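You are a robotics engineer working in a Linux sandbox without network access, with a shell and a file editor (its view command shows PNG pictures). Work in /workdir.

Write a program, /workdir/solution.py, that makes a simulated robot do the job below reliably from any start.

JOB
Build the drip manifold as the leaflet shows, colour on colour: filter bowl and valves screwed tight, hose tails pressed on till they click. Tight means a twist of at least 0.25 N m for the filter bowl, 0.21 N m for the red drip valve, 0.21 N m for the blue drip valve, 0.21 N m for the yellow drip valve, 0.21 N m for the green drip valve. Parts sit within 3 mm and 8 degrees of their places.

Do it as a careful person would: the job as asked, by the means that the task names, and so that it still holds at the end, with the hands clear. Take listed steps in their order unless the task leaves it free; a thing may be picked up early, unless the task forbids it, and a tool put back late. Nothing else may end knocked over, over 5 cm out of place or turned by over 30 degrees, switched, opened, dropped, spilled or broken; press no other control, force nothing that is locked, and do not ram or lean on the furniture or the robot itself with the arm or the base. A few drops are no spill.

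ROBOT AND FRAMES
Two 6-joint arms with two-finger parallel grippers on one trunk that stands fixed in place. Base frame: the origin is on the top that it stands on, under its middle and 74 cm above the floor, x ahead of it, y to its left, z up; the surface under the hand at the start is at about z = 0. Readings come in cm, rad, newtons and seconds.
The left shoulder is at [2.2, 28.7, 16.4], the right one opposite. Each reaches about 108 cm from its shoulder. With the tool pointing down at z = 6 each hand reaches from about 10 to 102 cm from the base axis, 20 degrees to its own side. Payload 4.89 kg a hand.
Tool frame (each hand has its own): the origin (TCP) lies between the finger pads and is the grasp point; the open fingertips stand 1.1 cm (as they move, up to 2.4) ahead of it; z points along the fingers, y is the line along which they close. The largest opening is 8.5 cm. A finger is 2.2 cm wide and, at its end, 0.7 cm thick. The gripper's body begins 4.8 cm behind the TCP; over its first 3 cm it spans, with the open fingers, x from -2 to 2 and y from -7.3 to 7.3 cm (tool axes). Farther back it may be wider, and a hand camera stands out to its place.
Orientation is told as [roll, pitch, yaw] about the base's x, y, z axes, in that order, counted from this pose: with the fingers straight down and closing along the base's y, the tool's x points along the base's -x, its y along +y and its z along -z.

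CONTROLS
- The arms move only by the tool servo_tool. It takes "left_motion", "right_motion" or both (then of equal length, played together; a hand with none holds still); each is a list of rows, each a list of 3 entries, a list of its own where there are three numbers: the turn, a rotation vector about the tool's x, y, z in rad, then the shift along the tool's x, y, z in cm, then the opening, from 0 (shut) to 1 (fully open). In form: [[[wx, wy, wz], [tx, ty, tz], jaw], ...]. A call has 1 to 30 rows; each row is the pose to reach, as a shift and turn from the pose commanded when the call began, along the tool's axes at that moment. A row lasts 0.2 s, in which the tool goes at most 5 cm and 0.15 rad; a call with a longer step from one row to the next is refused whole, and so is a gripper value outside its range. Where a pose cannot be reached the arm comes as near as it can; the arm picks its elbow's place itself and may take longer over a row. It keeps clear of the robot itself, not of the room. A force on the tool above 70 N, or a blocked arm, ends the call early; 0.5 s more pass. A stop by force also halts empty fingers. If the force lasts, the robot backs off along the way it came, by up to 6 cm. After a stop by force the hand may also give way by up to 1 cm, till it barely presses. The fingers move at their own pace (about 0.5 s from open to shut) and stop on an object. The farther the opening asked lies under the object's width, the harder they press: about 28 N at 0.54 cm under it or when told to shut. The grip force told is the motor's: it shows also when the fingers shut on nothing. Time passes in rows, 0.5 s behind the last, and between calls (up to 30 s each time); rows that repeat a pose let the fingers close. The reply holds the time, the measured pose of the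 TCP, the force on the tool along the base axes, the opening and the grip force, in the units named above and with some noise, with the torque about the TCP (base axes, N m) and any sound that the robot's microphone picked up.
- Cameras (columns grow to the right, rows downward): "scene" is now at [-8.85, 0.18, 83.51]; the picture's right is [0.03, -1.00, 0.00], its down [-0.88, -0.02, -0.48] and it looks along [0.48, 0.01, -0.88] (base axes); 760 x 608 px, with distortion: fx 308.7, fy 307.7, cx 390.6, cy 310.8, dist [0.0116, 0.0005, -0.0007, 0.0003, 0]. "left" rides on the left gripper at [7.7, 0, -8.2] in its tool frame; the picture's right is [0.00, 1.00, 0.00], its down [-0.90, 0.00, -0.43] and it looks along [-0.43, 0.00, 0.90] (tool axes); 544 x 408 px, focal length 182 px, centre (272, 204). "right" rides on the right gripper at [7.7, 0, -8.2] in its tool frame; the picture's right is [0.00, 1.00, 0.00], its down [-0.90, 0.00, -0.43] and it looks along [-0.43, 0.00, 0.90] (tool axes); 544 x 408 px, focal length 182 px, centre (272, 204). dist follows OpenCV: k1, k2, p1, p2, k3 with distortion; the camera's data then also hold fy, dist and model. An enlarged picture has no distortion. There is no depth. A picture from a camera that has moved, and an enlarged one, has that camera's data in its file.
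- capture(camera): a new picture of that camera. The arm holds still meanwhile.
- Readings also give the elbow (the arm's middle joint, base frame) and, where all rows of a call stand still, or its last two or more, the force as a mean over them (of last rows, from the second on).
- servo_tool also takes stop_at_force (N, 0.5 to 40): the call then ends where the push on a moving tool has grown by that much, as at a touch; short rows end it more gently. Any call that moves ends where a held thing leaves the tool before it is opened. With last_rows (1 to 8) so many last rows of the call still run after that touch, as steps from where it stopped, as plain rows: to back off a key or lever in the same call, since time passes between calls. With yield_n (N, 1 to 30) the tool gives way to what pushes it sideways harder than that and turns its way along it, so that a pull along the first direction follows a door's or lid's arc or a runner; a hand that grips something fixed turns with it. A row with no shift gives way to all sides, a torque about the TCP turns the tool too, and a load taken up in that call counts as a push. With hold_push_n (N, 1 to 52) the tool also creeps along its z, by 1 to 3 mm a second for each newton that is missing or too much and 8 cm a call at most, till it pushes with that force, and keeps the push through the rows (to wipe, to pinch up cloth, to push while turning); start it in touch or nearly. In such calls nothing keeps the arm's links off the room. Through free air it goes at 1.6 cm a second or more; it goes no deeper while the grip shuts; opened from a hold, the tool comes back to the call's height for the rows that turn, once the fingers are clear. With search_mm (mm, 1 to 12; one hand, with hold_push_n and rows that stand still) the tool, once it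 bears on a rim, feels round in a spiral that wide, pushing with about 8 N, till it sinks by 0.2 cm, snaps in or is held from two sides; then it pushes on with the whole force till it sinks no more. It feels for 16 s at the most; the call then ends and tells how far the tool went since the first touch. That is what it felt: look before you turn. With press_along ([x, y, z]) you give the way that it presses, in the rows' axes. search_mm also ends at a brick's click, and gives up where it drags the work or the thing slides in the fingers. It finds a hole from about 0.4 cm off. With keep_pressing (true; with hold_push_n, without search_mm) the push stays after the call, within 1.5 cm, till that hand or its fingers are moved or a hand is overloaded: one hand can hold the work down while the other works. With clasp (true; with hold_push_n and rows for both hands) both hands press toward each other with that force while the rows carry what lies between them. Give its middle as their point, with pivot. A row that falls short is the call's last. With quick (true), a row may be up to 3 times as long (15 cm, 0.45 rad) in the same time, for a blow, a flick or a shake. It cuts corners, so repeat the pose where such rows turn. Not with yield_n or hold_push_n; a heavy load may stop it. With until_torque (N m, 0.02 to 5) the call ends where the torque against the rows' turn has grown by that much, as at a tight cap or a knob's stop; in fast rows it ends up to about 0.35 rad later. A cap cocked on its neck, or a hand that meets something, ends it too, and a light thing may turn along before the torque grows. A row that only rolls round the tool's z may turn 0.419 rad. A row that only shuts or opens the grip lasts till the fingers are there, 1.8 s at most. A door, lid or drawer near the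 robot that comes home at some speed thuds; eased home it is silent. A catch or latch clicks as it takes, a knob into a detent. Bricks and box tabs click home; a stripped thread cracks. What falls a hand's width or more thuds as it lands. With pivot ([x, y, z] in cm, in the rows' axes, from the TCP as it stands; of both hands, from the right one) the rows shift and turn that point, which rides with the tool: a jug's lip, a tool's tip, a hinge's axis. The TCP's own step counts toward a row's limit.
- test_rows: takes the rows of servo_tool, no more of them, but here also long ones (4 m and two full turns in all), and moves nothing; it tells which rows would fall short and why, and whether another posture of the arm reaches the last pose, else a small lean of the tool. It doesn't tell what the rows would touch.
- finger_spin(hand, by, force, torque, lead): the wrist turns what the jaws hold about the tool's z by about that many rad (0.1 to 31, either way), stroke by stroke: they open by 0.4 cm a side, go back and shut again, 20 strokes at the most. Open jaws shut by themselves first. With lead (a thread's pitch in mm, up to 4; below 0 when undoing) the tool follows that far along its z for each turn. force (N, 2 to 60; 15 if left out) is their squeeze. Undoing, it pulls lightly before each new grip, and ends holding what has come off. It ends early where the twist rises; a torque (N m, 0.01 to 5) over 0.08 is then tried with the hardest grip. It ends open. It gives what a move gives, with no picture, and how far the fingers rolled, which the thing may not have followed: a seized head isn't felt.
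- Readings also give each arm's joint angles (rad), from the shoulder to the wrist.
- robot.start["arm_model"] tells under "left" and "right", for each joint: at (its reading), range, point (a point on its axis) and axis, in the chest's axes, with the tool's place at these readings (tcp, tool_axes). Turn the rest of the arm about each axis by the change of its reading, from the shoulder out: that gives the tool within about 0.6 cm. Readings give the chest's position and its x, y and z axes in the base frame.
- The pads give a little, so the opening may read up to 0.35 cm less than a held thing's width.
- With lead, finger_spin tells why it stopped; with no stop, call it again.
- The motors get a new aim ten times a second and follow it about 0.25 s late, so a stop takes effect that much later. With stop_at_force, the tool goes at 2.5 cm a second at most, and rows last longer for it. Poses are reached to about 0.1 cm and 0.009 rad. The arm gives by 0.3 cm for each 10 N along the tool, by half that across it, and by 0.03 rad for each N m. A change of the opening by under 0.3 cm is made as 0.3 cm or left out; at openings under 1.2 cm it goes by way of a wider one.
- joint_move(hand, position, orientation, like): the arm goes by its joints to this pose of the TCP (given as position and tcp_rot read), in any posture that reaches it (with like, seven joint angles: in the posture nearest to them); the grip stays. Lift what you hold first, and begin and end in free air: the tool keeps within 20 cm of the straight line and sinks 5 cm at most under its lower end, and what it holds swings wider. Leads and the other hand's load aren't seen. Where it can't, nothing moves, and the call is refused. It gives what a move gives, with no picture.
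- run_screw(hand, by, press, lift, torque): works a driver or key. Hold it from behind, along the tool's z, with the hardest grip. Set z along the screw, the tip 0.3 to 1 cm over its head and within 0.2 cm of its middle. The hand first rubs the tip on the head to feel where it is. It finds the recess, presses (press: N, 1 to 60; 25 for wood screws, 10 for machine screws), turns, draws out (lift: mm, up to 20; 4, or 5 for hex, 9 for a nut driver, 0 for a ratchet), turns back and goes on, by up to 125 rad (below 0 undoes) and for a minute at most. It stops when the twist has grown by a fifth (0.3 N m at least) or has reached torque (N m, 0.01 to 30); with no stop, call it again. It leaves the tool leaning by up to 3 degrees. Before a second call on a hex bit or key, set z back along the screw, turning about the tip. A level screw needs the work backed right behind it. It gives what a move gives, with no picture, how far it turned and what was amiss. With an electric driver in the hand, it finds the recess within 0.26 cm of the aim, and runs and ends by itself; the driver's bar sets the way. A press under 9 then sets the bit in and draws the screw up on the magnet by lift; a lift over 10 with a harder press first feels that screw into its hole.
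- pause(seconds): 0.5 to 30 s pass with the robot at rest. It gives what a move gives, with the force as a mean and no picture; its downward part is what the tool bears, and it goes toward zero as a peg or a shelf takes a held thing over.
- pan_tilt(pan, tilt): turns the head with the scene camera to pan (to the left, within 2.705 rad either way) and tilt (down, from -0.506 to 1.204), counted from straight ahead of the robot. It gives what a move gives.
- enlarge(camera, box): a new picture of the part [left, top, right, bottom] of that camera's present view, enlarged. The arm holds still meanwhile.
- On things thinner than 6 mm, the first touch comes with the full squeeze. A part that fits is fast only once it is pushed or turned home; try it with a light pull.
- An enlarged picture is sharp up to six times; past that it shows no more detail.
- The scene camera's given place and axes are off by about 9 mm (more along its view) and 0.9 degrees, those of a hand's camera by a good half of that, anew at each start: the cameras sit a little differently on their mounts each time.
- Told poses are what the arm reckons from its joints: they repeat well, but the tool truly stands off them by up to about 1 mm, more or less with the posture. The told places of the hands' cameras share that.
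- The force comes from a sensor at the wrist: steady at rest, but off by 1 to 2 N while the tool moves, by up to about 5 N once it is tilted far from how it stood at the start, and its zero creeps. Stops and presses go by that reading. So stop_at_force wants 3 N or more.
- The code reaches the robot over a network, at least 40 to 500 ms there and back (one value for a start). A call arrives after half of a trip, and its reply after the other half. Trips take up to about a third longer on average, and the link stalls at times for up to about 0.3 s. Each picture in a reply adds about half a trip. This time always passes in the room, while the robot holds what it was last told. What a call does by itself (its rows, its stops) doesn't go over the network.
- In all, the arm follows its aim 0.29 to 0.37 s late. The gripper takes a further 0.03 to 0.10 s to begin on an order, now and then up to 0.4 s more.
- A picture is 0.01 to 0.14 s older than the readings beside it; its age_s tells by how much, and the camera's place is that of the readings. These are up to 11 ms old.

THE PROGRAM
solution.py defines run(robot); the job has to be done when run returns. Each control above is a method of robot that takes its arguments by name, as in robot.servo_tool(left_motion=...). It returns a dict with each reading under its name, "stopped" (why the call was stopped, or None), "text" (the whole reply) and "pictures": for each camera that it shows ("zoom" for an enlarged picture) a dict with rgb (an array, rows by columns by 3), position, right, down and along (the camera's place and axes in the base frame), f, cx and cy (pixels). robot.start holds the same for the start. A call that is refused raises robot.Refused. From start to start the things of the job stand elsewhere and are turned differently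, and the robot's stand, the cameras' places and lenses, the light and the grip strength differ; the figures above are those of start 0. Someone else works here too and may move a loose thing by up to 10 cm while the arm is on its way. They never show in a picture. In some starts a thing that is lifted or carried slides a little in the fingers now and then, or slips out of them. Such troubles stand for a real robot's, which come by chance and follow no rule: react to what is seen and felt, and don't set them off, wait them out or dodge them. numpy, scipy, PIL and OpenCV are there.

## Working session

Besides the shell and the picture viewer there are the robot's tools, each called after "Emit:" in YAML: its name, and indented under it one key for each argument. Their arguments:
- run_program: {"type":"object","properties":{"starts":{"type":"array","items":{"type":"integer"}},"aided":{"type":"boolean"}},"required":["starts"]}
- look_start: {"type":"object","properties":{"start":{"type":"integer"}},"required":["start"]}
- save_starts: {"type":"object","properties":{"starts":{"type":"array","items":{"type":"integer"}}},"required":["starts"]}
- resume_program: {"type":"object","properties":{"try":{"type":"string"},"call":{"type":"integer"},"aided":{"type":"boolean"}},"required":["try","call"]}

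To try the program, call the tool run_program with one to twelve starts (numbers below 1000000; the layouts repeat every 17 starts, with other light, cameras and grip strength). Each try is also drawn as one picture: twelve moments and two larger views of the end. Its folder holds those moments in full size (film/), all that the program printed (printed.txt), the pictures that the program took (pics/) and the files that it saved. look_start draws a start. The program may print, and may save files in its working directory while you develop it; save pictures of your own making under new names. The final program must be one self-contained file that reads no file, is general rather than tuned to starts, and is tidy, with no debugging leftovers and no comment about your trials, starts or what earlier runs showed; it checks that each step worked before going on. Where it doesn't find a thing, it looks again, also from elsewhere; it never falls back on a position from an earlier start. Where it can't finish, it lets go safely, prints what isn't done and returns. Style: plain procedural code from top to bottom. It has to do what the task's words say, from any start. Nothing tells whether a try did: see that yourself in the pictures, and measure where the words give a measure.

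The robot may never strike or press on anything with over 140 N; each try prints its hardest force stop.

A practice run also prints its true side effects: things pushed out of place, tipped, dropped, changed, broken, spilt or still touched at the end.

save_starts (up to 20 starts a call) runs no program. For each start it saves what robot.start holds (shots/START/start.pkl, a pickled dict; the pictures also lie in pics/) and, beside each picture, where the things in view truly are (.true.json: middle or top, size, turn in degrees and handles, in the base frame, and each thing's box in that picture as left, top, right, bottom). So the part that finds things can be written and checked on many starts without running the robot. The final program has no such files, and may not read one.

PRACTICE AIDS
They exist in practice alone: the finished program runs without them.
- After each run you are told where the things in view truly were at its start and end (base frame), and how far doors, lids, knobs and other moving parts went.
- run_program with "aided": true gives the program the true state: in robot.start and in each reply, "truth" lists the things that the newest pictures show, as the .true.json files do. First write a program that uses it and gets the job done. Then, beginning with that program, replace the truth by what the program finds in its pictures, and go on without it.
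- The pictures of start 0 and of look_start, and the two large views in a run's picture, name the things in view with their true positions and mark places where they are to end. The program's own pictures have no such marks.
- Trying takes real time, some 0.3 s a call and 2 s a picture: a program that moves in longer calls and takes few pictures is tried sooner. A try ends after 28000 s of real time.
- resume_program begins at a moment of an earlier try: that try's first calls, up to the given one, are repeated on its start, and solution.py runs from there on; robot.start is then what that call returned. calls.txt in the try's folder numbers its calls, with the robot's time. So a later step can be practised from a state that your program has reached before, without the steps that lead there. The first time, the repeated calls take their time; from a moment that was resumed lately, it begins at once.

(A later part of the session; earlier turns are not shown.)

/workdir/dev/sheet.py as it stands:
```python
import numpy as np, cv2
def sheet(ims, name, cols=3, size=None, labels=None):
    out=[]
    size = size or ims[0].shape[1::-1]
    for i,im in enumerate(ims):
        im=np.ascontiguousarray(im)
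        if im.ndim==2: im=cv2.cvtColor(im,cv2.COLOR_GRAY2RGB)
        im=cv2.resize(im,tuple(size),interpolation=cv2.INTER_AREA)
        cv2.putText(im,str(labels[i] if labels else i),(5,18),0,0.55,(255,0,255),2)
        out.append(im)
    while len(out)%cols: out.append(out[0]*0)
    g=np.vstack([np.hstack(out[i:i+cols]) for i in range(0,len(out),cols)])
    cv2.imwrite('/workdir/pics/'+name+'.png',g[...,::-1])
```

Emit:
run_program:
  starts: [318,319,320,321,322,323,324,325,326,327,328,329]

```text
start 318: the program ran to its end; ended at 1536 s after 988 calls; force stops 0; side effects: none; picture: runs/039_start318/film.png
truly, at the start (base frame, cm): manifold board middle [32.4, 3.0, 4.0], turned -89.0 degrees; filter seal middle [44.8, 23.5, 1.9], turned -90.0 degrees; filter screen middle [51.3, 43.0, 2.8], turned 41.0 degrees; valve washer middle [36.8, 31.0, 1.9], turned -90.0 degrees; valve washer middle [36.8, 23.5, 1.9], turned -90.0 degrees; valve washer middle [29.8, 31.0, 1.9], turned -90.0 degrees; valve washer middle [29.8, 23.5, 1.9], turned -90.0 degrees; filter bowl middle [51.7, 35.4, 3.9], turned -72.0 degrees; red drip valve middle [32.9, -29.2, 3.8], turned 145.0 degrees; red hose tail middle [30.2, -17.8, 3.4], turned 108.0 degrees; blue drip valve middle [43.6, -8.5, 1.4], turned 157.0 degrees; blue hose tail middle [32.4, -41.5, 3.4], turned -45.0 degrees; yellow drip valve middle [44.7, -47.5, 1.4], turned 24.0 degrees; yellow hose tail middle [41.1, -19.6, 3.4], turned 170.0 degrees; green drip valve middle [37.8, -39.4, 3.8], turned -17.0 degrees; green hose tail middle [39.5, -28.3, 3.4], turned -149.0 degrees
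truly, at the end (base frame, cm): manifold board middle [32.0, 3.2, 4.0], turned -87.0 degrees; filter seal middle [36.2, 10.0, 6.4], turned -53.0 degrees; filter screen middle [36.3, 9.9, 9.0], turned 58.0 degrees; valve washer middle [29.1, -6.9, 6.4], turned -178.0 degrees; valve washer middle [28.1, 12.8, 6.4], turned 31.0 degrees; filter bowl middle [36.3, 10.0, 10.0], turned 10.0 degrees; red drip valve middle [28.1, 12.9, 9.5], turned -144.0 degrees; red hose tail middle [28.1, 12.9, 13.1], turned 170.0 degrees; blue drip valve middle [28.4, 6.2, 9.5], turned -31.0 degrees; blue hose tail middle [28.4, 6.3, 13.1], turned 78.0 degrees; yellow drip valve middle [28.8, -0.2, 9.5], turned 163.0 degrees; yellow hose tail middle [28.7, -0.3, 13.1], turned 67.0 degrees; green drip valve middle [29.1, -6.8, 9.5], turned 172.0 degrees; green hose tail middle [29.1, -6.9, 13.1], turned 124.0 degrees; brown shorts middle [31.1, -58.2, 3.2], its own corners (two of the hem, then the upper outer ends) [[26.8, -54.3, 0.1], [28.8, -65.0, 0.1], [31.6, -66.1, 2.3], [22.5, -55.0, 0.1]], the middle of its top edge [32.4, -66.2, 5.1], 21% lying open; filter parts board middle [33.3, 32.0, 1.1], turned -90.0 degrees
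Mounting the white screen.
Mounting the orange seal.
Mounting the black bowl.
Mounting the orange washer.
Mounting the orange washer.
Mounting the orange washer.
Mounting the orange washer.
Mounting the green valve.
Mounting the yellow valve.
Mounting the blue valve.
Setback: it is no longer where it was
Mounting the red valve.
Mounting the green tail.
Mounting the yellow tail.
Mounting the blue tail.
Mounting the red tail.
The manifold is built.

start 319: the program ran to its end; ended at 1629 s after 1061 calls; force stops 0; side effects: none; picture: runs/039_start319/film.png
truly, at the start (base frame, cm): manifold board middle [32.3, 2.0, 4.0], turned -90.0 degrees; filter seal middle [43.9, 23.6, 1.9], turned -91.0 degrees; filter screen middle [32.3, 39.0, 3.7], turned 175.0 degrees; valve washer middle [36.1, 31.3, 1.9], turned -91.0 degrees; valve washer middle [35.9, 23.8, 1.9], turned -91.0 degrees; valve washer middle [29.1, 31.5, 1.9], turned -91.0 degrees; valve washer middle [28.9, 24.0, 1.9], turned -91.0 degrees; filter bowl middle [50.9, 38.6, 4.0], turned 68.0 degrees; red drip valve middle [38.8, -31.5, 3.8], turned 84.0 degrees; red hose tail middle [40.5, -16.8, 3.4], turned 100.0 degrees; blue drip valve middle [46.5, -9.3, 1.4], turned -130.0 degrees; blue hose tail middle [37.9, -46.5, 1.4], turned 4.0 degrees; yellow drip valve middle [55.9, -41.2, 1.4], turned 114.0 degrees; yellow hose tail middle [29.9, -15.2, 3.4], turned -4.0 degrees; green drip valve middle [55.3, -30.9, 1.5], turned -123.0 degrees; green hose tail middle [32.1, -31.2, 3.4], turned -169.0 degrees
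truly, at the end (base frame, cm): manifold board middle [31.9, 1.6, 4.0], turned -91.0 degrees; filter seal middle [36.5, 8.2, 6.4], turned -81.0 degrees; filter screen middle [36.6, 8.2, 9.0], turned -111.0 degrees; valve washer middle [28.4, -8.3, 6.4], turned 177.0 degrees; valve washer middle [28.5, -1.6, 6.4], turned -166.0 degrees; valve washer middle [28.7, 11.5, 6.4], turned 26.0 degrees; filter bowl middle [36.6, 8.2, 10.0], turned 134.0 degrees; red drip valve middle [28.6, 11.6, 9.5], turned -166.0 degrees; red hose tail middle [28.6, 11.6, 13.1], turned -155.0 degrees; blue drip valve middle [28.6, 5.0, 9.5], turned 154.0 degrees; blue hose tail middle [28.6, 5.0, 13.1], turned -118.0 degrees; yellow drip valve middle [28.5, -1.7, 9.5], turned -14.0 degrees; yellow hose tail middle [28.5, -1.6, 13.1], turned -170.0 degrees; green drip valve middle [28.4, -8.3, 9.5], turned -4.0 degrees; green hose tail middle [28.4, -8.2, 13.1], turned 102.0 degrees; brown shorts middle [31.1, -58.2, 3.2], its own corners (two of the hem, then the upper outer ends) [[26.8, -54.3, 0.1], [28.8, -65.0, 0.1], [31.6, -66.1, 2.3], [22.5, -55.0, 0.1]], the middle of its top edge [32.4, -66.2, 5.1], 21% lying open
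Mounting the white screen.
Mounting the orange seal.
Mounting the black bowl.
Mounting the orange washer.
Mounting the orange washer.
Mounting the orange washer.
Mounting the orange washer.
Mounting the green valve.
Mounting the yellow valve.
Mounting the blue valve.
Mounting the red valve.
Mounting the green tail.
Mounting the yellow tail.
Mounting the blue tail.
Mounting the red tail.
The manifold is built.

start 320: the program ran to its end; ended at 1333 s after 882 calls; force stops 0; side effects: none; picture: runs/039_start320/film.png
truly, at the start (base frame, cm): manifold board middle [32.3, 12.0, 4.0], turned -90.0 degrees; filter seal middle [44.8, 33.5, 1.9], turned -90.0 degrees; filter screen middle [49.3, 39.7, 3.7], turned 15.0 degrees; valve washer middle [36.8, 41.0, 1.9], turned -90.0 degrees; valve washer middle [36.8, 33.5, 1.9], turned -90.0 degrees; valve washer middle [29.8, 41.0, 1.9], turned -90.0 degrees; valve washer middle [29.8, 33.5, 1.9], turned -90.0 degrees; filter bowl middle [33.3, 51.6, 4.3], turned -4.0 degrees; red drip valve middle [45.6, -17.8, 3.8], turned -153.0 degrees; red hose tail middle [31.7, -15.5, 3.4], turned 44.0 degrees; blue drip valve middle [48.4, -8.9, 3.8], turned -176.0 degrees; blue hose tail middle [38.4, -20.8, 3.4], turned -14.0 degrees; yellow drip valve middle [41.7, -30.6, 3.8], turned -35.0 degrees; yellow hose tail middle [39.4, -8.2, 3.4], turned -26.0 degrees; green drip valve middle [30.6, -26.9, 3.8], turned -52.0 degrees; green hose tail middle [48.5, -28.1, 3.4], turned 49.0 degrees
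truly, at the end (base frame, cm): manifold board middle [32.1, 12.1, 4.0], turned -89.0 degrees; filter seal middle [36.5, 18.8, 6.4], turned -89.0 degrees; filter screen middle [36.6, 18.8, 9.0], turned 91.0 degrees; valve washer middle [28.8, 8.7, 6.4], turned 165.0 degrees; valve washer middle [28.7, 15.4, 6.4], turned -45.0 degrees; valve washer middle [28.6, 21.9, 6.4], turned 16.0 degrees; filter bowl middle [36.6, 18.8, 10.0], turned 60.0 degrees; red drip valve middle [28.6, 21.9, 9.5], turned 19.0 degrees; red hose tail middle [28.6, 22.0, 13.1], turned 105.0 degrees; blue drip valve middle [28.7, 15.4, 9.5], turned 175.0 degrees; blue hose tail middle [28.7, 15.4, 13.1], turned 63.0 degrees; yellow drip valve middle [28.8, 8.8, 9.5], turned -179.0 degrees; yellow hose tail middle [28.8, 8.8, 13.1], turned -144.0 degrees; green drip valve middle [28.9, 2.2, 9.5], turned 180.0 degrees; green hose tail middle [28.9, 2.2, 13.1], turned -40.0 degrees; brown shorts middle [31.1, -48.2, 3.2], its own corners (two of the hem, then the upper outer ends) [[26.8, -44.3, 0.1], [28.8, -55.0, 0.1], [31.6, -56.1, 2.3], [22.5, -45.0, 0.1]], the middle of its top edge [32.4, -56.2, 5.1], 21% lying open
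Mounting the white screen.
Mounting the orange seal.
Mounting the black bowl.
Setback: the fingers missed it
Mounting the orange washer.
Mounting the orange washer.
Mounting the orange washer.
Mounting the orange washer.
Mounting the green valve.
Mounting the yellow valve.
Mounting the blue valve.
Mounting the red valve.
Mounting the green tail.
Mounting the yellow tail.
Mounting the blue tail.
Mounting the red tail.
The manifold is built.

start 321: the program ran to its end; ended at 1599 s after 941 calls; force stops 0; side effects: none; picture: runs/039_start321/film.png
truly, at the start (base frame, cm): manifold board middle [32.3, 12.0, 4.0], turned -90.0 degrees; filter seal middle [44.8, 33.5, 1.9], turned -90.0 degrees; filter screen middle [54.0, 54.7, 1.4], turned -89.0 degrees; valve washer middle [36.8, 41.0, 1.9], turned -90.0 degrees; valve washer middle [36.8, 33.5, 1.9], turned -90.0 degrees; valve washer middle [29.8, 41.0, 1.9], turned -90.0 degrees; valve washer middle [29.8, 33.5, 1.9], turned -90.0 degrees; filter bowl middle [39.4, 48.0, 4.3], turned -91.0 degrees; red drip valve middle [47.0, -22.6, 3.8], turned 16.0 degrees; red hose tail middle [41.8, -11.2, 3.4], turned -19.0 degrees; blue drip valve middle [44.8, 17.6, 2.9], turned -38.0 degrees; blue hose tail middle [54.2, -32.5, 1.5], turned -120.0 degrees; yellow drip valve middle [42.2, -28.9, 3.8], turned -12.0 degrees; yellow hose tail middle [37.5, -5.7, 3.4], turned -3.0 degrees; green drip valve middle [47.3, -12.8, 3.8], turned 78.0 degrees; green hose tail middle [30.6, -31.8, 3.4], turned -136.0 degrees
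truly, at the end (base frame, cm): manifold board middle [32.2, 11.0, 4.0], turned -88.0 degrees; filter seal middle [36.5, 17.8, 6.4], turned -91.0 degrees; filter screen middle [36.6, 17.8, 9.0], turned -93.0 degrees; valve washer middle [28.9, 7.6, 6.4], turned 165.0 degrees; valve washer middle [29.1, 1.0, 6.4], turned 166.0 degrees; valve washer middle [28.5, 20.8, 6.4], turned 0.0 degrees; valve washer middle [28.7, 14.2, 6.4], turned 76.0 degrees; filter bowl middle [36.6, 17.8, 10.0], turned -41.0 degrees; red drip valve middle [28.5, 20.8, 9.5], turned 38.0 degrees; red hose tail middle [28.5, 20.8, 13.1], turned 43.0 degrees; blue drip valve middle [28.7, 14.2, 9.5], turned -30.0 degrees; blue hose tail middle [28.7, 14.2, 13.1], turned 20.0 degrees; yellow drip valve middle [28.9, 7.7, 9.5], turned 177.0 degrees; yellow hose tail middle [28.9, 7.6, 13.1], turned 179.0 degrees; green drip valve middle [29.1, 1.0, 9.5], turned -19.0 degrees; green hose tail middle [29.1, 1.0, 13.1], turned 136.0 degrees
Mounting the white screen.
Mounting the orange seal.
Mounting the black bowl.
Mounting the orange washer.
Mounting the orange washer.
Mounting the orange washer.
Mounting the orange washer.
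Mounting the green valve.
Mounting the yellow valve.
Mounting the blue valve.
Mounting the red valve.
Mounting the green tail.
Mounting the yellow tail.
Mounting the blue tail.
Setback: the fingers missed it
Mounting the red tail.
The manifold is built.

start 322: the program ran to its end; ended at 1493 s after 857 calls; force stops 0; side effects: none; picture: runs/039_start322/film.png
truly, at the start (base frame, cm): manifold board middle [32.3, 12.0, 4.0], turned -90.0 degrees; filter seal middle [45.1, 33.6, 1.9], turned -90.0 degrees; filter screen middle [49.6, 52.1, 3.7], turned 135.0 degrees; valve washer middle [37.0, 41.1, 1.9], turned -90.0 degrees; valve washer middle [37.1, 33.6, 1.9], turned -90.0 degrees; valve washer middle [30.0, 41.0, 1.9], turned -90.0 degrees; valve washer middle [30.1, 33.5, 1.9], turned -90.0 degrees; filter bowl middle [38.0, 53.7, 4.3], turned 87.0 degrees; red drip valve middle [54.8, -25.2, 1.4], turned 57.0 degrees; red hose tail middle [34.4, -12.7, 3.4], turned -136.0 degrees; blue drip valve middle [47.9, -8.7, 3.8], turned -38.0 degrees; blue hose tail middle [36.0, -24.5, 3.4], turned 138.0 degrees; yellow drip valve middle [41.3, -29.6, 3.8], turned 85.0 degrees; yellow hose tail middle [38.4, -6.4, 3.4], turned 115.0 degrees; green drip valve middle [44.7, -14.6, 3.8], turned -90.0 degrees; green hose tail middle [30.4, -28.4, 3.4], turned -168.0 degrees
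truly, at the end (base frame, cm): manifold board middle [32.0, 12.4, 4.0], turned -91.0 degrees; filter seal middle [36.6, 18.9, 6.4], turned -88.0 degrees; filter screen middle [36.6, 18.9, 9.0], turned -166.0 degrees; valve washer middle [28.4, 2.5, 6.4], turned 150.0 degrees; valve washer middle [28.5, 9.1, 6.4], turned 164.0 degrees; valve washer middle [28.7, 22.4, 6.4], turned -1.0 degrees; filter bowl middle [36.7, 18.9, 10.0], turned 122.0 degrees; red drip valve middle [28.7, 22.3, 9.5], turned 6.0 degrees; red hose tail middle [28.7, 22.4, 13.1], turned -78.0 degrees; blue drip valve middle [28.6, 15.7, 9.5], turned -30.0 degrees; blue hose tail middle [28.6, 15.8, 13.1], turned -148.0 degrees; yellow drip valve middle [28.5, 9.1, 9.5], turned -15.0 degrees; yellow hose tail middle [28.5, 9.2, 13.1], turned -41.0 degrees; green drip valve middle [28.5, 2.6, 9.5], turned 154.0 degrees; green hose tail middle [28.4, 2.6, 13.1], turned 101.0 degrees; brown shorts middle [31.1, -48.2, 3.2], its own corners (two of the hem, then the upper outer ends) [[26.8, -44.3, 0.1], [28.8, -55.0, 0.1], [31.6, -56.1, 2.3], [22.5, -45.0, 0.1]], the middle of its top edge [32.4, -56.2, 5.1], 21% lying open
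Mounting the white screen.
Mounting the orange seal.
Mounting the black bowl.
Mounting the orange washer.
Mounting the orange washer.
Mounting the orange washer.
Mounting the orange washer.
Mounting the green valve.
Mounting the yellow valve.
Mounting the blue valve.
Mounting the red valve.
Mounting the green tail.
Mounting the yellow tail.
Mounting the blue tail.
Mounting the red tail.
The manifold is built.

start 323: the program ran to its end; ended at 1416 s after 964 calls; force stops 0; side effects: none; picture: runs/039_start323/film.png
truly, at the start (base frame, cm): manifold board middle [32.3, 2.0, 4.0], turned -90.0 degrees; filter seal middle [44.8, 23.5, 1.9], turned -90.0 degrees; filter screen middle [42.7, 37.3, 3.7], turned 103.0 degrees; valve washer middle [36.8, 31.0, 1.9], turned -90.0 degrees; valve washer middle [36.8, 23.5, 1.9], turned -90.0 degrees; valve washer middle [29.8, 31.0, 1.9], turned -90.0 degrees; valve washer middle [29.8, 23.5, 1.9], turned -90.0 degrees; filter bowl middle [33.6, 38.4, 4.3], turned -16.0 degrees; red drip valve middle [52.7, -47.5, 1.4], turned 114.0 degrees; red hose tail middle [40.7, -20.1, 3.4], turned 106.0 degrees; blue drip valve middle [45.6, 14.2, 2.9], turned 167.0 degrees; blue hose tail middle [38.8, -46.7, 1.5], turned -9.0 degrees; yellow drip valve middle [35.7, -33.9, 3.8], turned -76.0 degrees; yellow hose tail middle [35.1, -25.7, 3.4], turned 65.0 degrees; green drip valve middle [46.0, -24.0, 3.8], turned 160.0 degrees; green hose tail middle [52.8, -31.7, 1.4], turned -99.0 degrees
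truly, at the end (base frame, cm): manifold board middle [32.4, 2.0, 4.0], turned -91.0 degrees; filter seal middle [37.1, 8.6, 6.4], turned -77.0 degrees; filter screen middle [37.1, 8.5, 9.0], turned 176.0 degrees; valve washer middle [28.8, -7.7, 6.4], turned 174.0 degrees; valve washer middle [29.2, 5.4, 6.4], turned -17.0 degrees; valve washer middle [28.9, -1.2, 6.4], turned 178.0 degrees; valve washer middle [29.3, 12.0, 6.4], turned 45.0 degrees; filter bowl middle [37.2, 8.5, 10.0], turned 49.0 degrees; red drip valve middle [29.2, 11.9, 9.5], turned 9.0 degrees; red hose tail middle [29.2, 12.0, 13.1], turned -165.0 degrees; blue drip valve middle [29.1, 5.5, 9.5], turned 142.0 degrees; blue hose tail middle [29.1, 5.4, 13.1], turned 82.0 degrees; yellow drip valve middle [29.0, -1.1, 9.5], turned 156.0 degrees; yellow hose tail middle [29.0, -1.2, 13.1], turned -24.0 degrees; green drip valve middle [28.8, -7.9, 9.5], turned -32.0 degrees; green hose tail middle [28.8, -7.8, 13.1], turned -77.0 degrees
Mounting the white screen.
Mounting the orange seal.
Mounting the black bowl.
Mounting the orange washer.
Mounting the orange washer.
Mounting the orange washer.
Mounting the orange washer.
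Mounting the green valve.
Mounting the yellow valve.
Mounting the blue valve.
Mounting the red valve.
Setback: it slipped out of the fingers
Mounting the green tail.
Mounting the yellow tail.
Mounting the blue tail.
Mounting the red tail.
The manifold is built.

start 324: the program ran to its end; ended at 1586 s after 977 calls; force stops 0; side effects: none; picture: runs/039_start324/film.png
truly, at the start (base frame, cm): manifold board middle [32.3, 12.0, 4.0], turned -90.0 degrees; filter seal middle [44.8, 33.5, 1.9], turned -90.0 degrees; filter screen middle [41.7, 52.3, 3.7], turned 167.0 degrees; valve washer middle [36.8, 41.0, 1.9], turned -90.0 degrees; valve washer middle [36.8, 33.5, 1.9], turned -90.0 degrees; valve washer middle [29.8, 41.0, 1.9], turned -90.0 degrees; valve washer middle [29.8, 33.5, 1.9], turned -90.0 degrees; filter bowl middle [50.7, 57.0, 3.8], turned 8.0 degrees; red drip valve middle [52.1, -37.2, 1.5], turned -165.0 degrees; red hose tail middle [32.4, -12.4, 3.4], turned -123.0 degrees; blue drip valve middle [46.3, 3.2, 2.9], turned 171.0 degrees; blue hose tail middle [44.1, -23.8, 3.4], turned 156.0 degrees; yellow drip valve middle [41.6, -36.4, 1.4], turned 16.0 degrees; yellow hose tail middle [40.2, -6.0, 3.4], turned 177.0 degrees; green drip valve middle [57.0, -22.9, 1.4], turned 135.0 degrees; green hose tail middle [32.7, -22.1, 3.4], turned -77.0 degrees
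truly, at the end (base frame, cm): manifold board middle [31.7, 11.4, 4.0], turned -89.0 degrees; filter seal middle [36.2, 18.0, 6.4], turned -96.0 degrees; filter screen middle [36.1, 18.0, 9.0], turned -135.0 degrees; valve washer middle [28.1, 21.2, 6.4], turned 14.0 degrees; valve washer middle [28.4, 1.4, 6.4], turned 164.0 degrees; filter bowl middle [36.2, 18.0, 10.0], turned 55.0 degrees; red drip valve middle [28.1, 21.3, 9.5], turned -155.0 degrees; red hose tail middle [28.1, 21.2, 13.1], turned -62.0 degrees; blue drip valve middle [28.2, 14.7, 9.5], turned 161.0 degrees; blue hose tail middle [28.2, 14.6, 13.1], turned -115.0 degrees; yellow drip valve middle [28.3, 8.1, 9.5], turned 158.0 degrees; yellow hose tail middle [28.3, 8.0, 13.1], turned -2.0 degrees; green drip valve middle [28.4, 1.3, 9.5], turned -6.0 degrees; green hose tail middle [28.4, 1.4, 13.1], turned 179.0 degrees; brown shorts middle [31.1, -48.2, 3.2], its own corners (two of the hem, then the upper outer ends) [[26.8, -44.3, 0.1], [28.8, -55.0, 0.1], [31.6, -56.1, 2.3], [22.5, -45.0, 0.1]], the middle of its top edge [32.4, -56.2, 5.1], 21% lying open; filter parts board middle [33.3, 42.0, 1.1], turned -90.0 degrees
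Mounting the white screen.
Mounting the orange seal.
Mounting the black bowl.
Mounting the orange washer.
Mounting the orange washer.
Mounting the orange washer.
Mounting the orange washer.
Mounting the green valve.
Mounting the yellow valve.
Mounting the blue valve.
Mounting the red valve.
Mounting the green tail.
Mounting the yellow tail.
Mounting the blue tail.
Mounting the red tail.
The manifold is built.

start 325: the program ran to its end; ended at 1443 s after 847 calls; force stops 0; side effects: none; picture: runs/039_start325/film.png
truly, at the start (base frame, cm): manifold board middle [32.3, 2.0, 4.0], turned -90.0 degrees; filter seal middle [44.8, 23.5, 1.9], turned -90.0 degrees; filter screen middle [49.0, 34.0, 3.7], turned 70.0 degrees; valve washer middle [36.8, 31.0, 1.9], turned -90.0 degrees; valve washer middle [36.8, 23.5, 1.9], turned -90.0 degrees; valve washer middle [29.8, 31.0, 1.9], turned -90.0 degrees; valve washer middle [29.8, 23.5, 1.9], turned -90.0 degrees; filter bowl middle [40.6, 47.1, 4.0], turned 179.0 degrees; red drip valve middle [44.2, -29.9, 3.8], turned 11.0 degrees; red hose tail middle [27.9, -24.9, 3.4], turned 21.0 degrees; blue drip valve middle [47.6, 3.2, 2.9], turned -105.0 degrees; blue hose tail middle [30.5, -40.2, 3.4], turned -62.0 degrees; yellow drip valve middle [48.0, -37.4, 3.8], turned 40.0 degrees; yellow hose tail middle [42.9, -24.6, 3.4], turned 151.0 degrees; green drip valve middle [39.3, -41.3, 3.8], turned -30.0 degrees; green hose tail middle [41.8, -34.9, 3.4], turned -87.0 degrees
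truly, at the end (base frame, cm): manifold board middle [31.7, 0.8, 4.0], turned -92.0 degrees; filter seal middle [36.6, 7.3, 6.4], turned -84.0 degrees; filter screen middle [36.5, 7.3, 9.0], turned 159.0 degrees; valve washer middle [27.9, -9.0, 6.4], turned 176.0 degrees; valve washer middle [28.2, -2.3, 6.4], turned -169.0 degrees; valve washer middle [28.4, 4.2, 6.4], turned -34.0 degrees; valve washer middle [28.7, 10.8, 6.4], turned 42.0 degrees; filter bowl middle [36.5, 7.3, 10.0], turned -148.0 degrees; red drip valve middle [28.7, 10.9, 9.5], turned -177.0 degrees; red hose tail middle [28.7, 10.9, 13.1], turned 97.0 degrees; blue drip valve middle [28.4, 4.3, 9.5], turned 168.0 degrees; blue hose tail middle [28.4, 4.3, 13.1], turned 52.0 degrees; yellow drip valve middle [28.2, -2.4, 9.5], turned -29.0 degrees; yellow hose tail middle [28.2, -2.3, 13.1], turned 58.0 degrees; green drip valve middle [27.9, -8.8, 9.5], turned -178.0 degrees; green hose tail middle [27.9, -8.9, 13.1], turned -165.0 degrees
Mounting the white screen.
Mounting the orange seal.
Mounting the black bowl.
Mounting the orange washer.
Mounting the orange washer.
Mounting the orange washer.
Mounting the orange washer.
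Mounting the green valve.
Mounting the yellow valve.
Mounting the blue valve.
Mounting the red valve.
Mounting the green tail.
Mounting the yellow tail.
Mounting the blue tail.
Mounting the red tail.
The manifold is built.

start 326: the program ran to its end; ended at 1542 s after 882 calls; force stops 0; side effects: none; picture: runs/039_start326/film.png
truly, at the start (base frame, cm): manifold board middle [32.3, 12.0, 4.0], turned -90.0 degrees; filter seal middle [44.8, 33.5, 1.9], turned -90.0 degrees; filter screen middle [49.5, 54.8, 3.7], turned -44.0 degrees; valve washer middle [36.8, 41.0, 1.9], turned -90.0 degrees; valve washer middle [36.8, 33.5, 1.9], turned -90.0 degrees; valve washer middle [29.8, 41.0, 1.9], turned -90.0 degrees; valve washer middle [29.8, 33.5, 1.9], turned -90.0 degrees; filter bowl middle [36.2, 51.2, 4.3], turned 105.0 degrees; red drip valve middle [56.5, -25.1, 1.5], turned -140.0 degrees; red hose tail middle [29.7, -16.6, 3.4], turned -66.0 degrees; blue drip valve middle [45.6, 11.5, 2.9], turned 95.0 degrees; blue hose tail middle [33.7, -25.4, 3.4], turned -18.0 degrees; yellow drip valve middle [42.9, -29.8, 3.8], turned -166.0 degrees; yellow hose tail middle [36.1, -10.7, 3.4], turned 8.0 degrees; green drip valve middle [55.6, -17.2, 1.4], turned 89.0 degrees; green hose tail middle [36.8, -19.3, 3.4], turned -19.0 degrees
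truly, at the end (base frame, cm): manifold board middle [31.8, 11.8, 4.0], turned -90.0 degrees; filter seal middle [36.4, 18.4, 6.4], turned -79.0 degrees; filter screen middle [36.3, 18.5, 9.0], turned 14.0 degrees; valve washer middle [28.4, 15.1, 6.4], turned -45.0 degrees; valve washer middle [28.4, 21.7, 6.4], turned 15.0 degrees; valve washer middle [28.4, 1.9, 6.4], turned 150.0 degrees; valve washer middle [28.4, 8.5, 6.4], turned 165.0 degrees; filter bowl middle [36.4, 18.5, 10.0], turned 143.0 degrees; red drip valve middle [28.3, 21.8, 9.5], turned -170.0 degrees; red hose tail middle [28.4, 21.7, 13.1], turned -7.0 degrees; blue drip valve middle [28.4, 15.2, 9.5], turned 131.0 degrees; blue hose tail middle [28.4, 15.1, 13.1], turned 57.0 degrees; yellow drip valve middle [28.4, 8.6, 9.5], turned 169.0 degrees; yellow hose tail middle [28.4, 8.5, 13.1], turned -112.0 degrees; green drip valve middle [28.4, 2.0, 9.5], turned 161.0 degrees; green hose tail middle [28.4, 1.9, 13.1], turned -124.0 degrees
Mounting the white screen.
Mounting the orange seal.
Mounting the black bowl.
Mounting the orange washer.
Mounting the orange washer.
Mounting the orange washer.
Mounting the orange washer.
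Mounting the green valve.
Mounting the yellow valve.
Mounting the blue valve.
Mounting the red valve.
Mounting the green tail.
Mounting the yellow tail.
Mounting the blue tail.
Mounting the red tail.
The manifold is built.

start 327: the program ran to its end; ended at 1424 s after 957 calls; force stops 0; side effects: none; picture: runs/039_start327/film.png
truly, at the start (base frame, cm): manifold board middle [32.3, 3.2, 4.0], turned -90.0 degrees; filter seal middle [44.8, 23.5, 1.9], turned -90.0 degrees; filter screen middle [41.6, 36.1, 3.7], turned 14.0 degrees; valve washer middle [36.8, 31.0, 1.9], turned -90.0 degrees; valve washer middle [36.8, 23.5, 1.9], turned -90.0 degrees; valve washer middle [29.8, 31.0, 1.9], turned -90.0 degrees; valve washer middle [29.8, 23.5, 1.9], turned -90.0 degrees; filter bowl middle [49.6, 46.8, 3.9], turned -15.0 degrees; red drip valve middle [38.3, -39.1, 3.8], turned 103.0 degrees; red hose tail middle [28.7, -26.5, 3.4], turned 116.0 degrees; blue drip valve middle [46.5, -2.2, 2.9], turned -163.0 degrees; blue hose tail middle [37.4, -33.0, 3.4], turned -75.0 degrees; yellow drip valve middle [56.6, -39.0, 1.4], turned 58.0 degrees; yellow hose tail middle [38.6, -20.7, 3.4], turned -172.0 degrees; green drip valve middle [44.7, -24.6, 3.8], turned -90.0 degrees; green hose tail middle [55.8, -23.8, 1.3], turned -41.0 degrees
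truly, at the end (base frame, cm): manifold board middle [32.1, 3.9, 4.0], turned -90.0 degrees; filter seal middle [36.6, 10.5, 6.4], turned -80.0 degrees; filter screen middle [36.7, 10.4, 9.0], turned 91.0 degrees; valve washer middle [28.8, 13.7, 6.4], turned 29.0 degrees; valve washer middle [28.7, 0.5, 6.4], turned -136.0 degrees; valve washer middle [28.6, -6.0, 6.4], turned 178.0 degrees; valve washer middle [28.7, 7.1, 6.4], turned 14.0 degrees; filter bowl middle [36.7, 10.5, 10.0], turned 35.0 degrees; red drip valve middle [28.7, 13.8, 9.5], turned 168.0 degrees; red hose tail middle [28.7, 13.8, 13.1], turned 177.0 degrees; blue drip valve middle [28.7, 7.2, 9.5], turned 154.0 degrees; blue hose tail middle [28.7, 7.2, 13.1], turned 16.0 degrees; yellow drip valve middle [28.7, 0.5, 9.5], turned -6.0 degrees; yellow hose tail middle [28.7, 0.6, 13.1], turned 82.0 degrees; green drip valve middle [28.7, -6.0, 9.5], turned 171.0 degrees; green hose tail middle [28.7, -6.0, 13.1], turned -179.0 degrees
Mounting the white screen.
Mounting the orange seal.
Mounting the black bowl.
Mounting the orange washer.
Mounting the orange washer.
Mounting the orange washer.
Mounting the orange washer.
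Mounting the green valve.
Mounting the yellow valve.
Mounting the blue valve.
Mounting the red valve.
Mounting the green tail.
Mounting the yellow tail.
Mounting the blue tail.
Mounting the red tail.
Setback: the fingers missed it
The manifold is built.

start 328: the program ran to its end; ended at 1782 s after 1071 calls; force stops 0; side effects: none; picture: runs/039_start328/film.png
truly, at the start (base frame, cm): manifold board middle [39.2, 12.8, 4.0], turned -83.0 degrees; filter seal middle [44.8, 33.5, 1.9], turned -90.0 degrees; filter screen middle [37.2, 47.2, 3.7], turned 79.0 degrees; valve washer middle [36.8, 41.0, 1.9], turned -90.0 degrees; valve washer middle [36.8, 33.5, 1.9], turned -90.0 degrees; valve washer middle [29.8, 41.0, 1.9], turned -90.0 degrees; valve washer middle [29.8, 33.5, 1.9], turned -90.0 degrees; filter bowl middle [37.9, 54.8, 4.3], turned -132.0 degrees; red drip valve middle [31.3, -22.9, 3.8], turned 74.0 degrees; red hose tail middle [34.0, -11.8, 3.4], turned -100.0 degrees; blue drip valve middle [44.7, -7.8, 3.8], turned -90.0 degrees; blue hose tail middle [44.1, -18.8, 3.4], turned -90.0 degrees; yellow drip valve middle [41.4, -34.9, 1.4], turned 6.0 degrees; yellow hose tail middle [37.1, -6.8, 3.4], turned -63.0 degrees; green drip valve middle [54.7, -17.8, 1.7], turned 107.0 degrees; green hose tail middle [33.0, -36.5, 1.6], turned -179.0 degrees
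truly, at the end (base frame, cm): manifold board middle [39.0, 12.5, 4.0], turned -84.0 degrees; filter seal middle [42.9, 19.6, 6.4], turned 84.0 degrees; filter screen middle [42.8, 19.5, 9.0], turned 129.0 degrees; valve washer middle [35.2, 15.4, 6.4], turned -59.0 degrees; valve washer middle [36.0, 8.8, 6.4], turned 171.0 degrees; valve washer middle [34.6, 21.9, 6.4], turned 20.0 degrees; filter bowl middle [42.8, 19.5, 10.0], turned -89.0 degrees; red drip valve middle [34.5, 22.0, 9.5], turned -169.0 degrees; red hose tail middle [34.5, 22.0, 13.1], turned -35.0 degrees; blue drip valve middle [35.2, 15.4, 9.5], turned -49.0 degrees; blue hose tail middle [35.2, 15.4, 13.1], turned -10.0 degrees; yellow drip valve middle [36.0, 8.9, 9.5], turned 165.0 degrees; yellow hose tail middle [35.9, 8.8, 13.1], turned 152.0 degrees; green drip valve middle [36.7, 2.2, 9.5], turned -2.0 degrees; green hose tail middle [36.7, 2.3, 13.1], turned 38.0 degrees; brown shorts middle [31.1, -48.2, 3.2], its own corners (two of the hem, then the upper outer ends) [[26.8, -44.3, 0.1], [28.8, -55.0, 0.1], [31.6, -56.1, 2.3], [22.5, -45.0, 0.1]], the middle of its top edge [32.4, -56.2, 5.1], 21% lying open
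Mounting the white screen.
Mounting the orange seal.
Mounting the black bowl.
Mounting the orange washer.
Mounting the orange washer.
Mounting the orange washer.
Mounting the orange washer.
Mounting the green valve.
Mounting the yellow valve.
Mounting the blue valve.
Mounting the red valve.
Mounting the green tail.
Mounting the yellow tail.
Mounting the blue tail.
Mounting the red tail.
The manifold is built.

start 329: the program ran to its end; ended at 1657 s after 1047 calls; force stops 0; side effects: none; picture: runs/039_start329/film.png
truly, at the start (base frame, cm): manifold board middle [32.5, 12.7, 4.0], turned -91.0 degrees; filter seal middle [44.0, 34.0, 1.9], turned -89.0 degrees; filter screen middle [51.3, 42.6, 2.8], turned -19.0 degrees; valve washer middle [35.9, 41.3, 1.9], turned -89.0 degrees; valve washer middle [36.0, 33.8, 1.9], turned -89.0 degrees; valve washer middle [28.9, 41.2, 1.9], turned -89.0 degrees; valve washer middle [29.0, 33.7, 1.9], turned -89.0 degrees; red drip valve middle [46.5, -11.0, 3.8], turned 16.0 degrees; red hose tail middle [41.4, -15.6, 3.4], turned 12.0 degrees; blue drip valve middle [45.9, 0.9, 2.9], turned -49.0 degrees; blue hose tail middle [34.5, -35.8, 1.5], turned -10.0 degrees; yellow drip valve middle [55.9, -19.5, 1.4], turned 62.0 degrees; yellow hose tail middle [29.0, -16.1, 3.4], turned -33.0 degrees; green drip valve middle [59.0, -11.3, 1.4], turned 42.0 degrees; green hose tail middle [41.9, -23.9, 3.4], turned 109.0 degrees; manifold leaflet middle [61.7, 11.2, 13.3], turned -91.0 degrees
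truly, at the end (base frame, cm): manifold board middle [32.1, 12.1, 4.0], turned -89.0 degrees; filter seal middle [36.5, 18.8, 6.4], turned -86.0 degrees; filter screen middle [36.5, 18.8, 9.0], turned 56.0 degrees; valve washer middle [28.6, 21.9, 6.4], turned 15.0 degrees; filter bowl middle [36.6, 18.8, 10.0], turned 178.0 degrees; red drip valve middle [28.5, 21.9, 9.5], turned 37.0 degrees; red hose tail middle [28.5, 22.0, 13.1], turned 61.0 degrees; blue drip valve middle [28.6, 15.3, 9.5], turned -36.0 degrees; blue hose tail middle [28.6, 15.4, 13.1], turned -77.0 degrees; yellow drip valve middle [28.8, 8.8, 9.5], turned 160.0 degrees; yellow hose tail middle [28.8, 8.8, 13.1], turned -152.0 degrees; green drip valve middle [28.9, 2.1, 9.5], turned 2.0 degrees; green hose tail middle [28.9, 2.2, 13.1], turned 4.0 degrees; brown shorts middle [31.1, -48.2, 3.2], its own corners (two of the hem, then the upper outer ends) [[26.8, -44.3, 0.1], [28.8, -55.0, 0.1], [31.6, -56.1, 2.3], [22.5, -45.0, 0.1]], the middle of its top edge [32.4, -56.2, 5.1], 21% lying open; filter parts board middle [32.3, 42.2, 1.1], turned -89.0 degrees
Mounting the white screen.
Mounting the orange seal.
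Mounting the black bowl.
Mounting the orange washer.
Mounting the orange washer.
Mounting the orange washer.
Mounting the orange washer.
Mounting the green valve.
Mounting the yellow valve.
Mounting the blue valve.
Mounting the red valve.
Mounting the green tail.
Mounting the yellow tail.
Mounting the blue tail.
Mounting the red tail.
Setback: the fingers missed it
The manifold is built.
```

View /workdir/runs/039_start329/film.png

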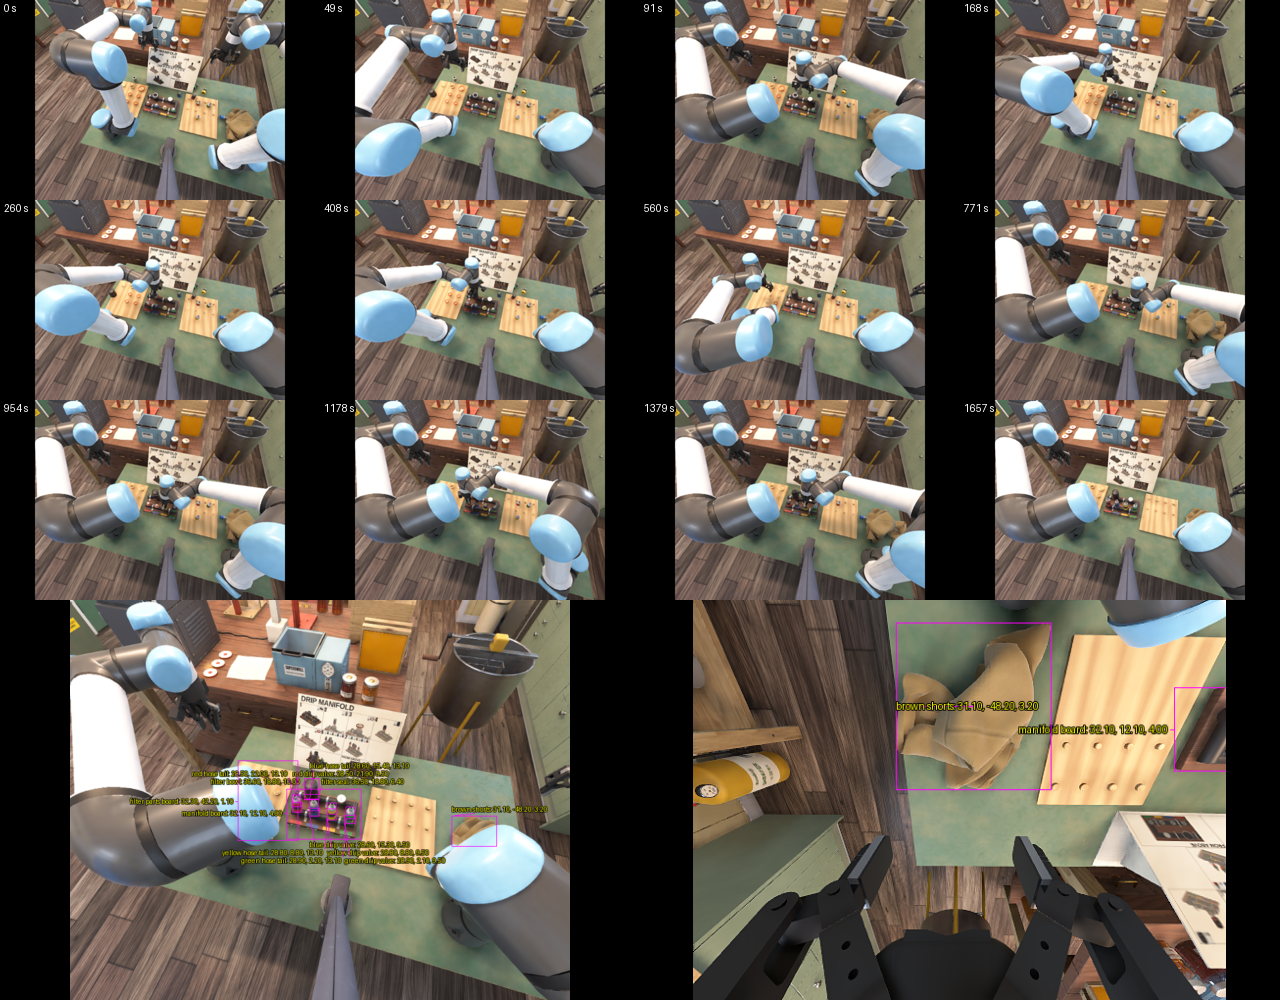

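```bash
cd /workdir/dev; python3 - <<'E'
from sheet import *
import glob,os
L=[(320,219),(320,253),(327,944),(327,976),(329,1039),(329,1070),(318,649),(323,686)]
for s in (318,323,327,329):
    ns=sorted(int(os.path.basename(f).split('_')[0]) for f in glob.glob(f'/workdir/runs/039_start{s}/pics/*_zoom.png')); L.append((s,ns[-2]))
sheet([cv2.imread(f'/workdir/runs/039_start{s}/pics/{n:03d}_zoom.png')[...,::-1] for s,n in L],'a',4,(480,360),L)
E
cmp ../solution.py /tmp/solution_v39.py && echo same
```

```text
same
```

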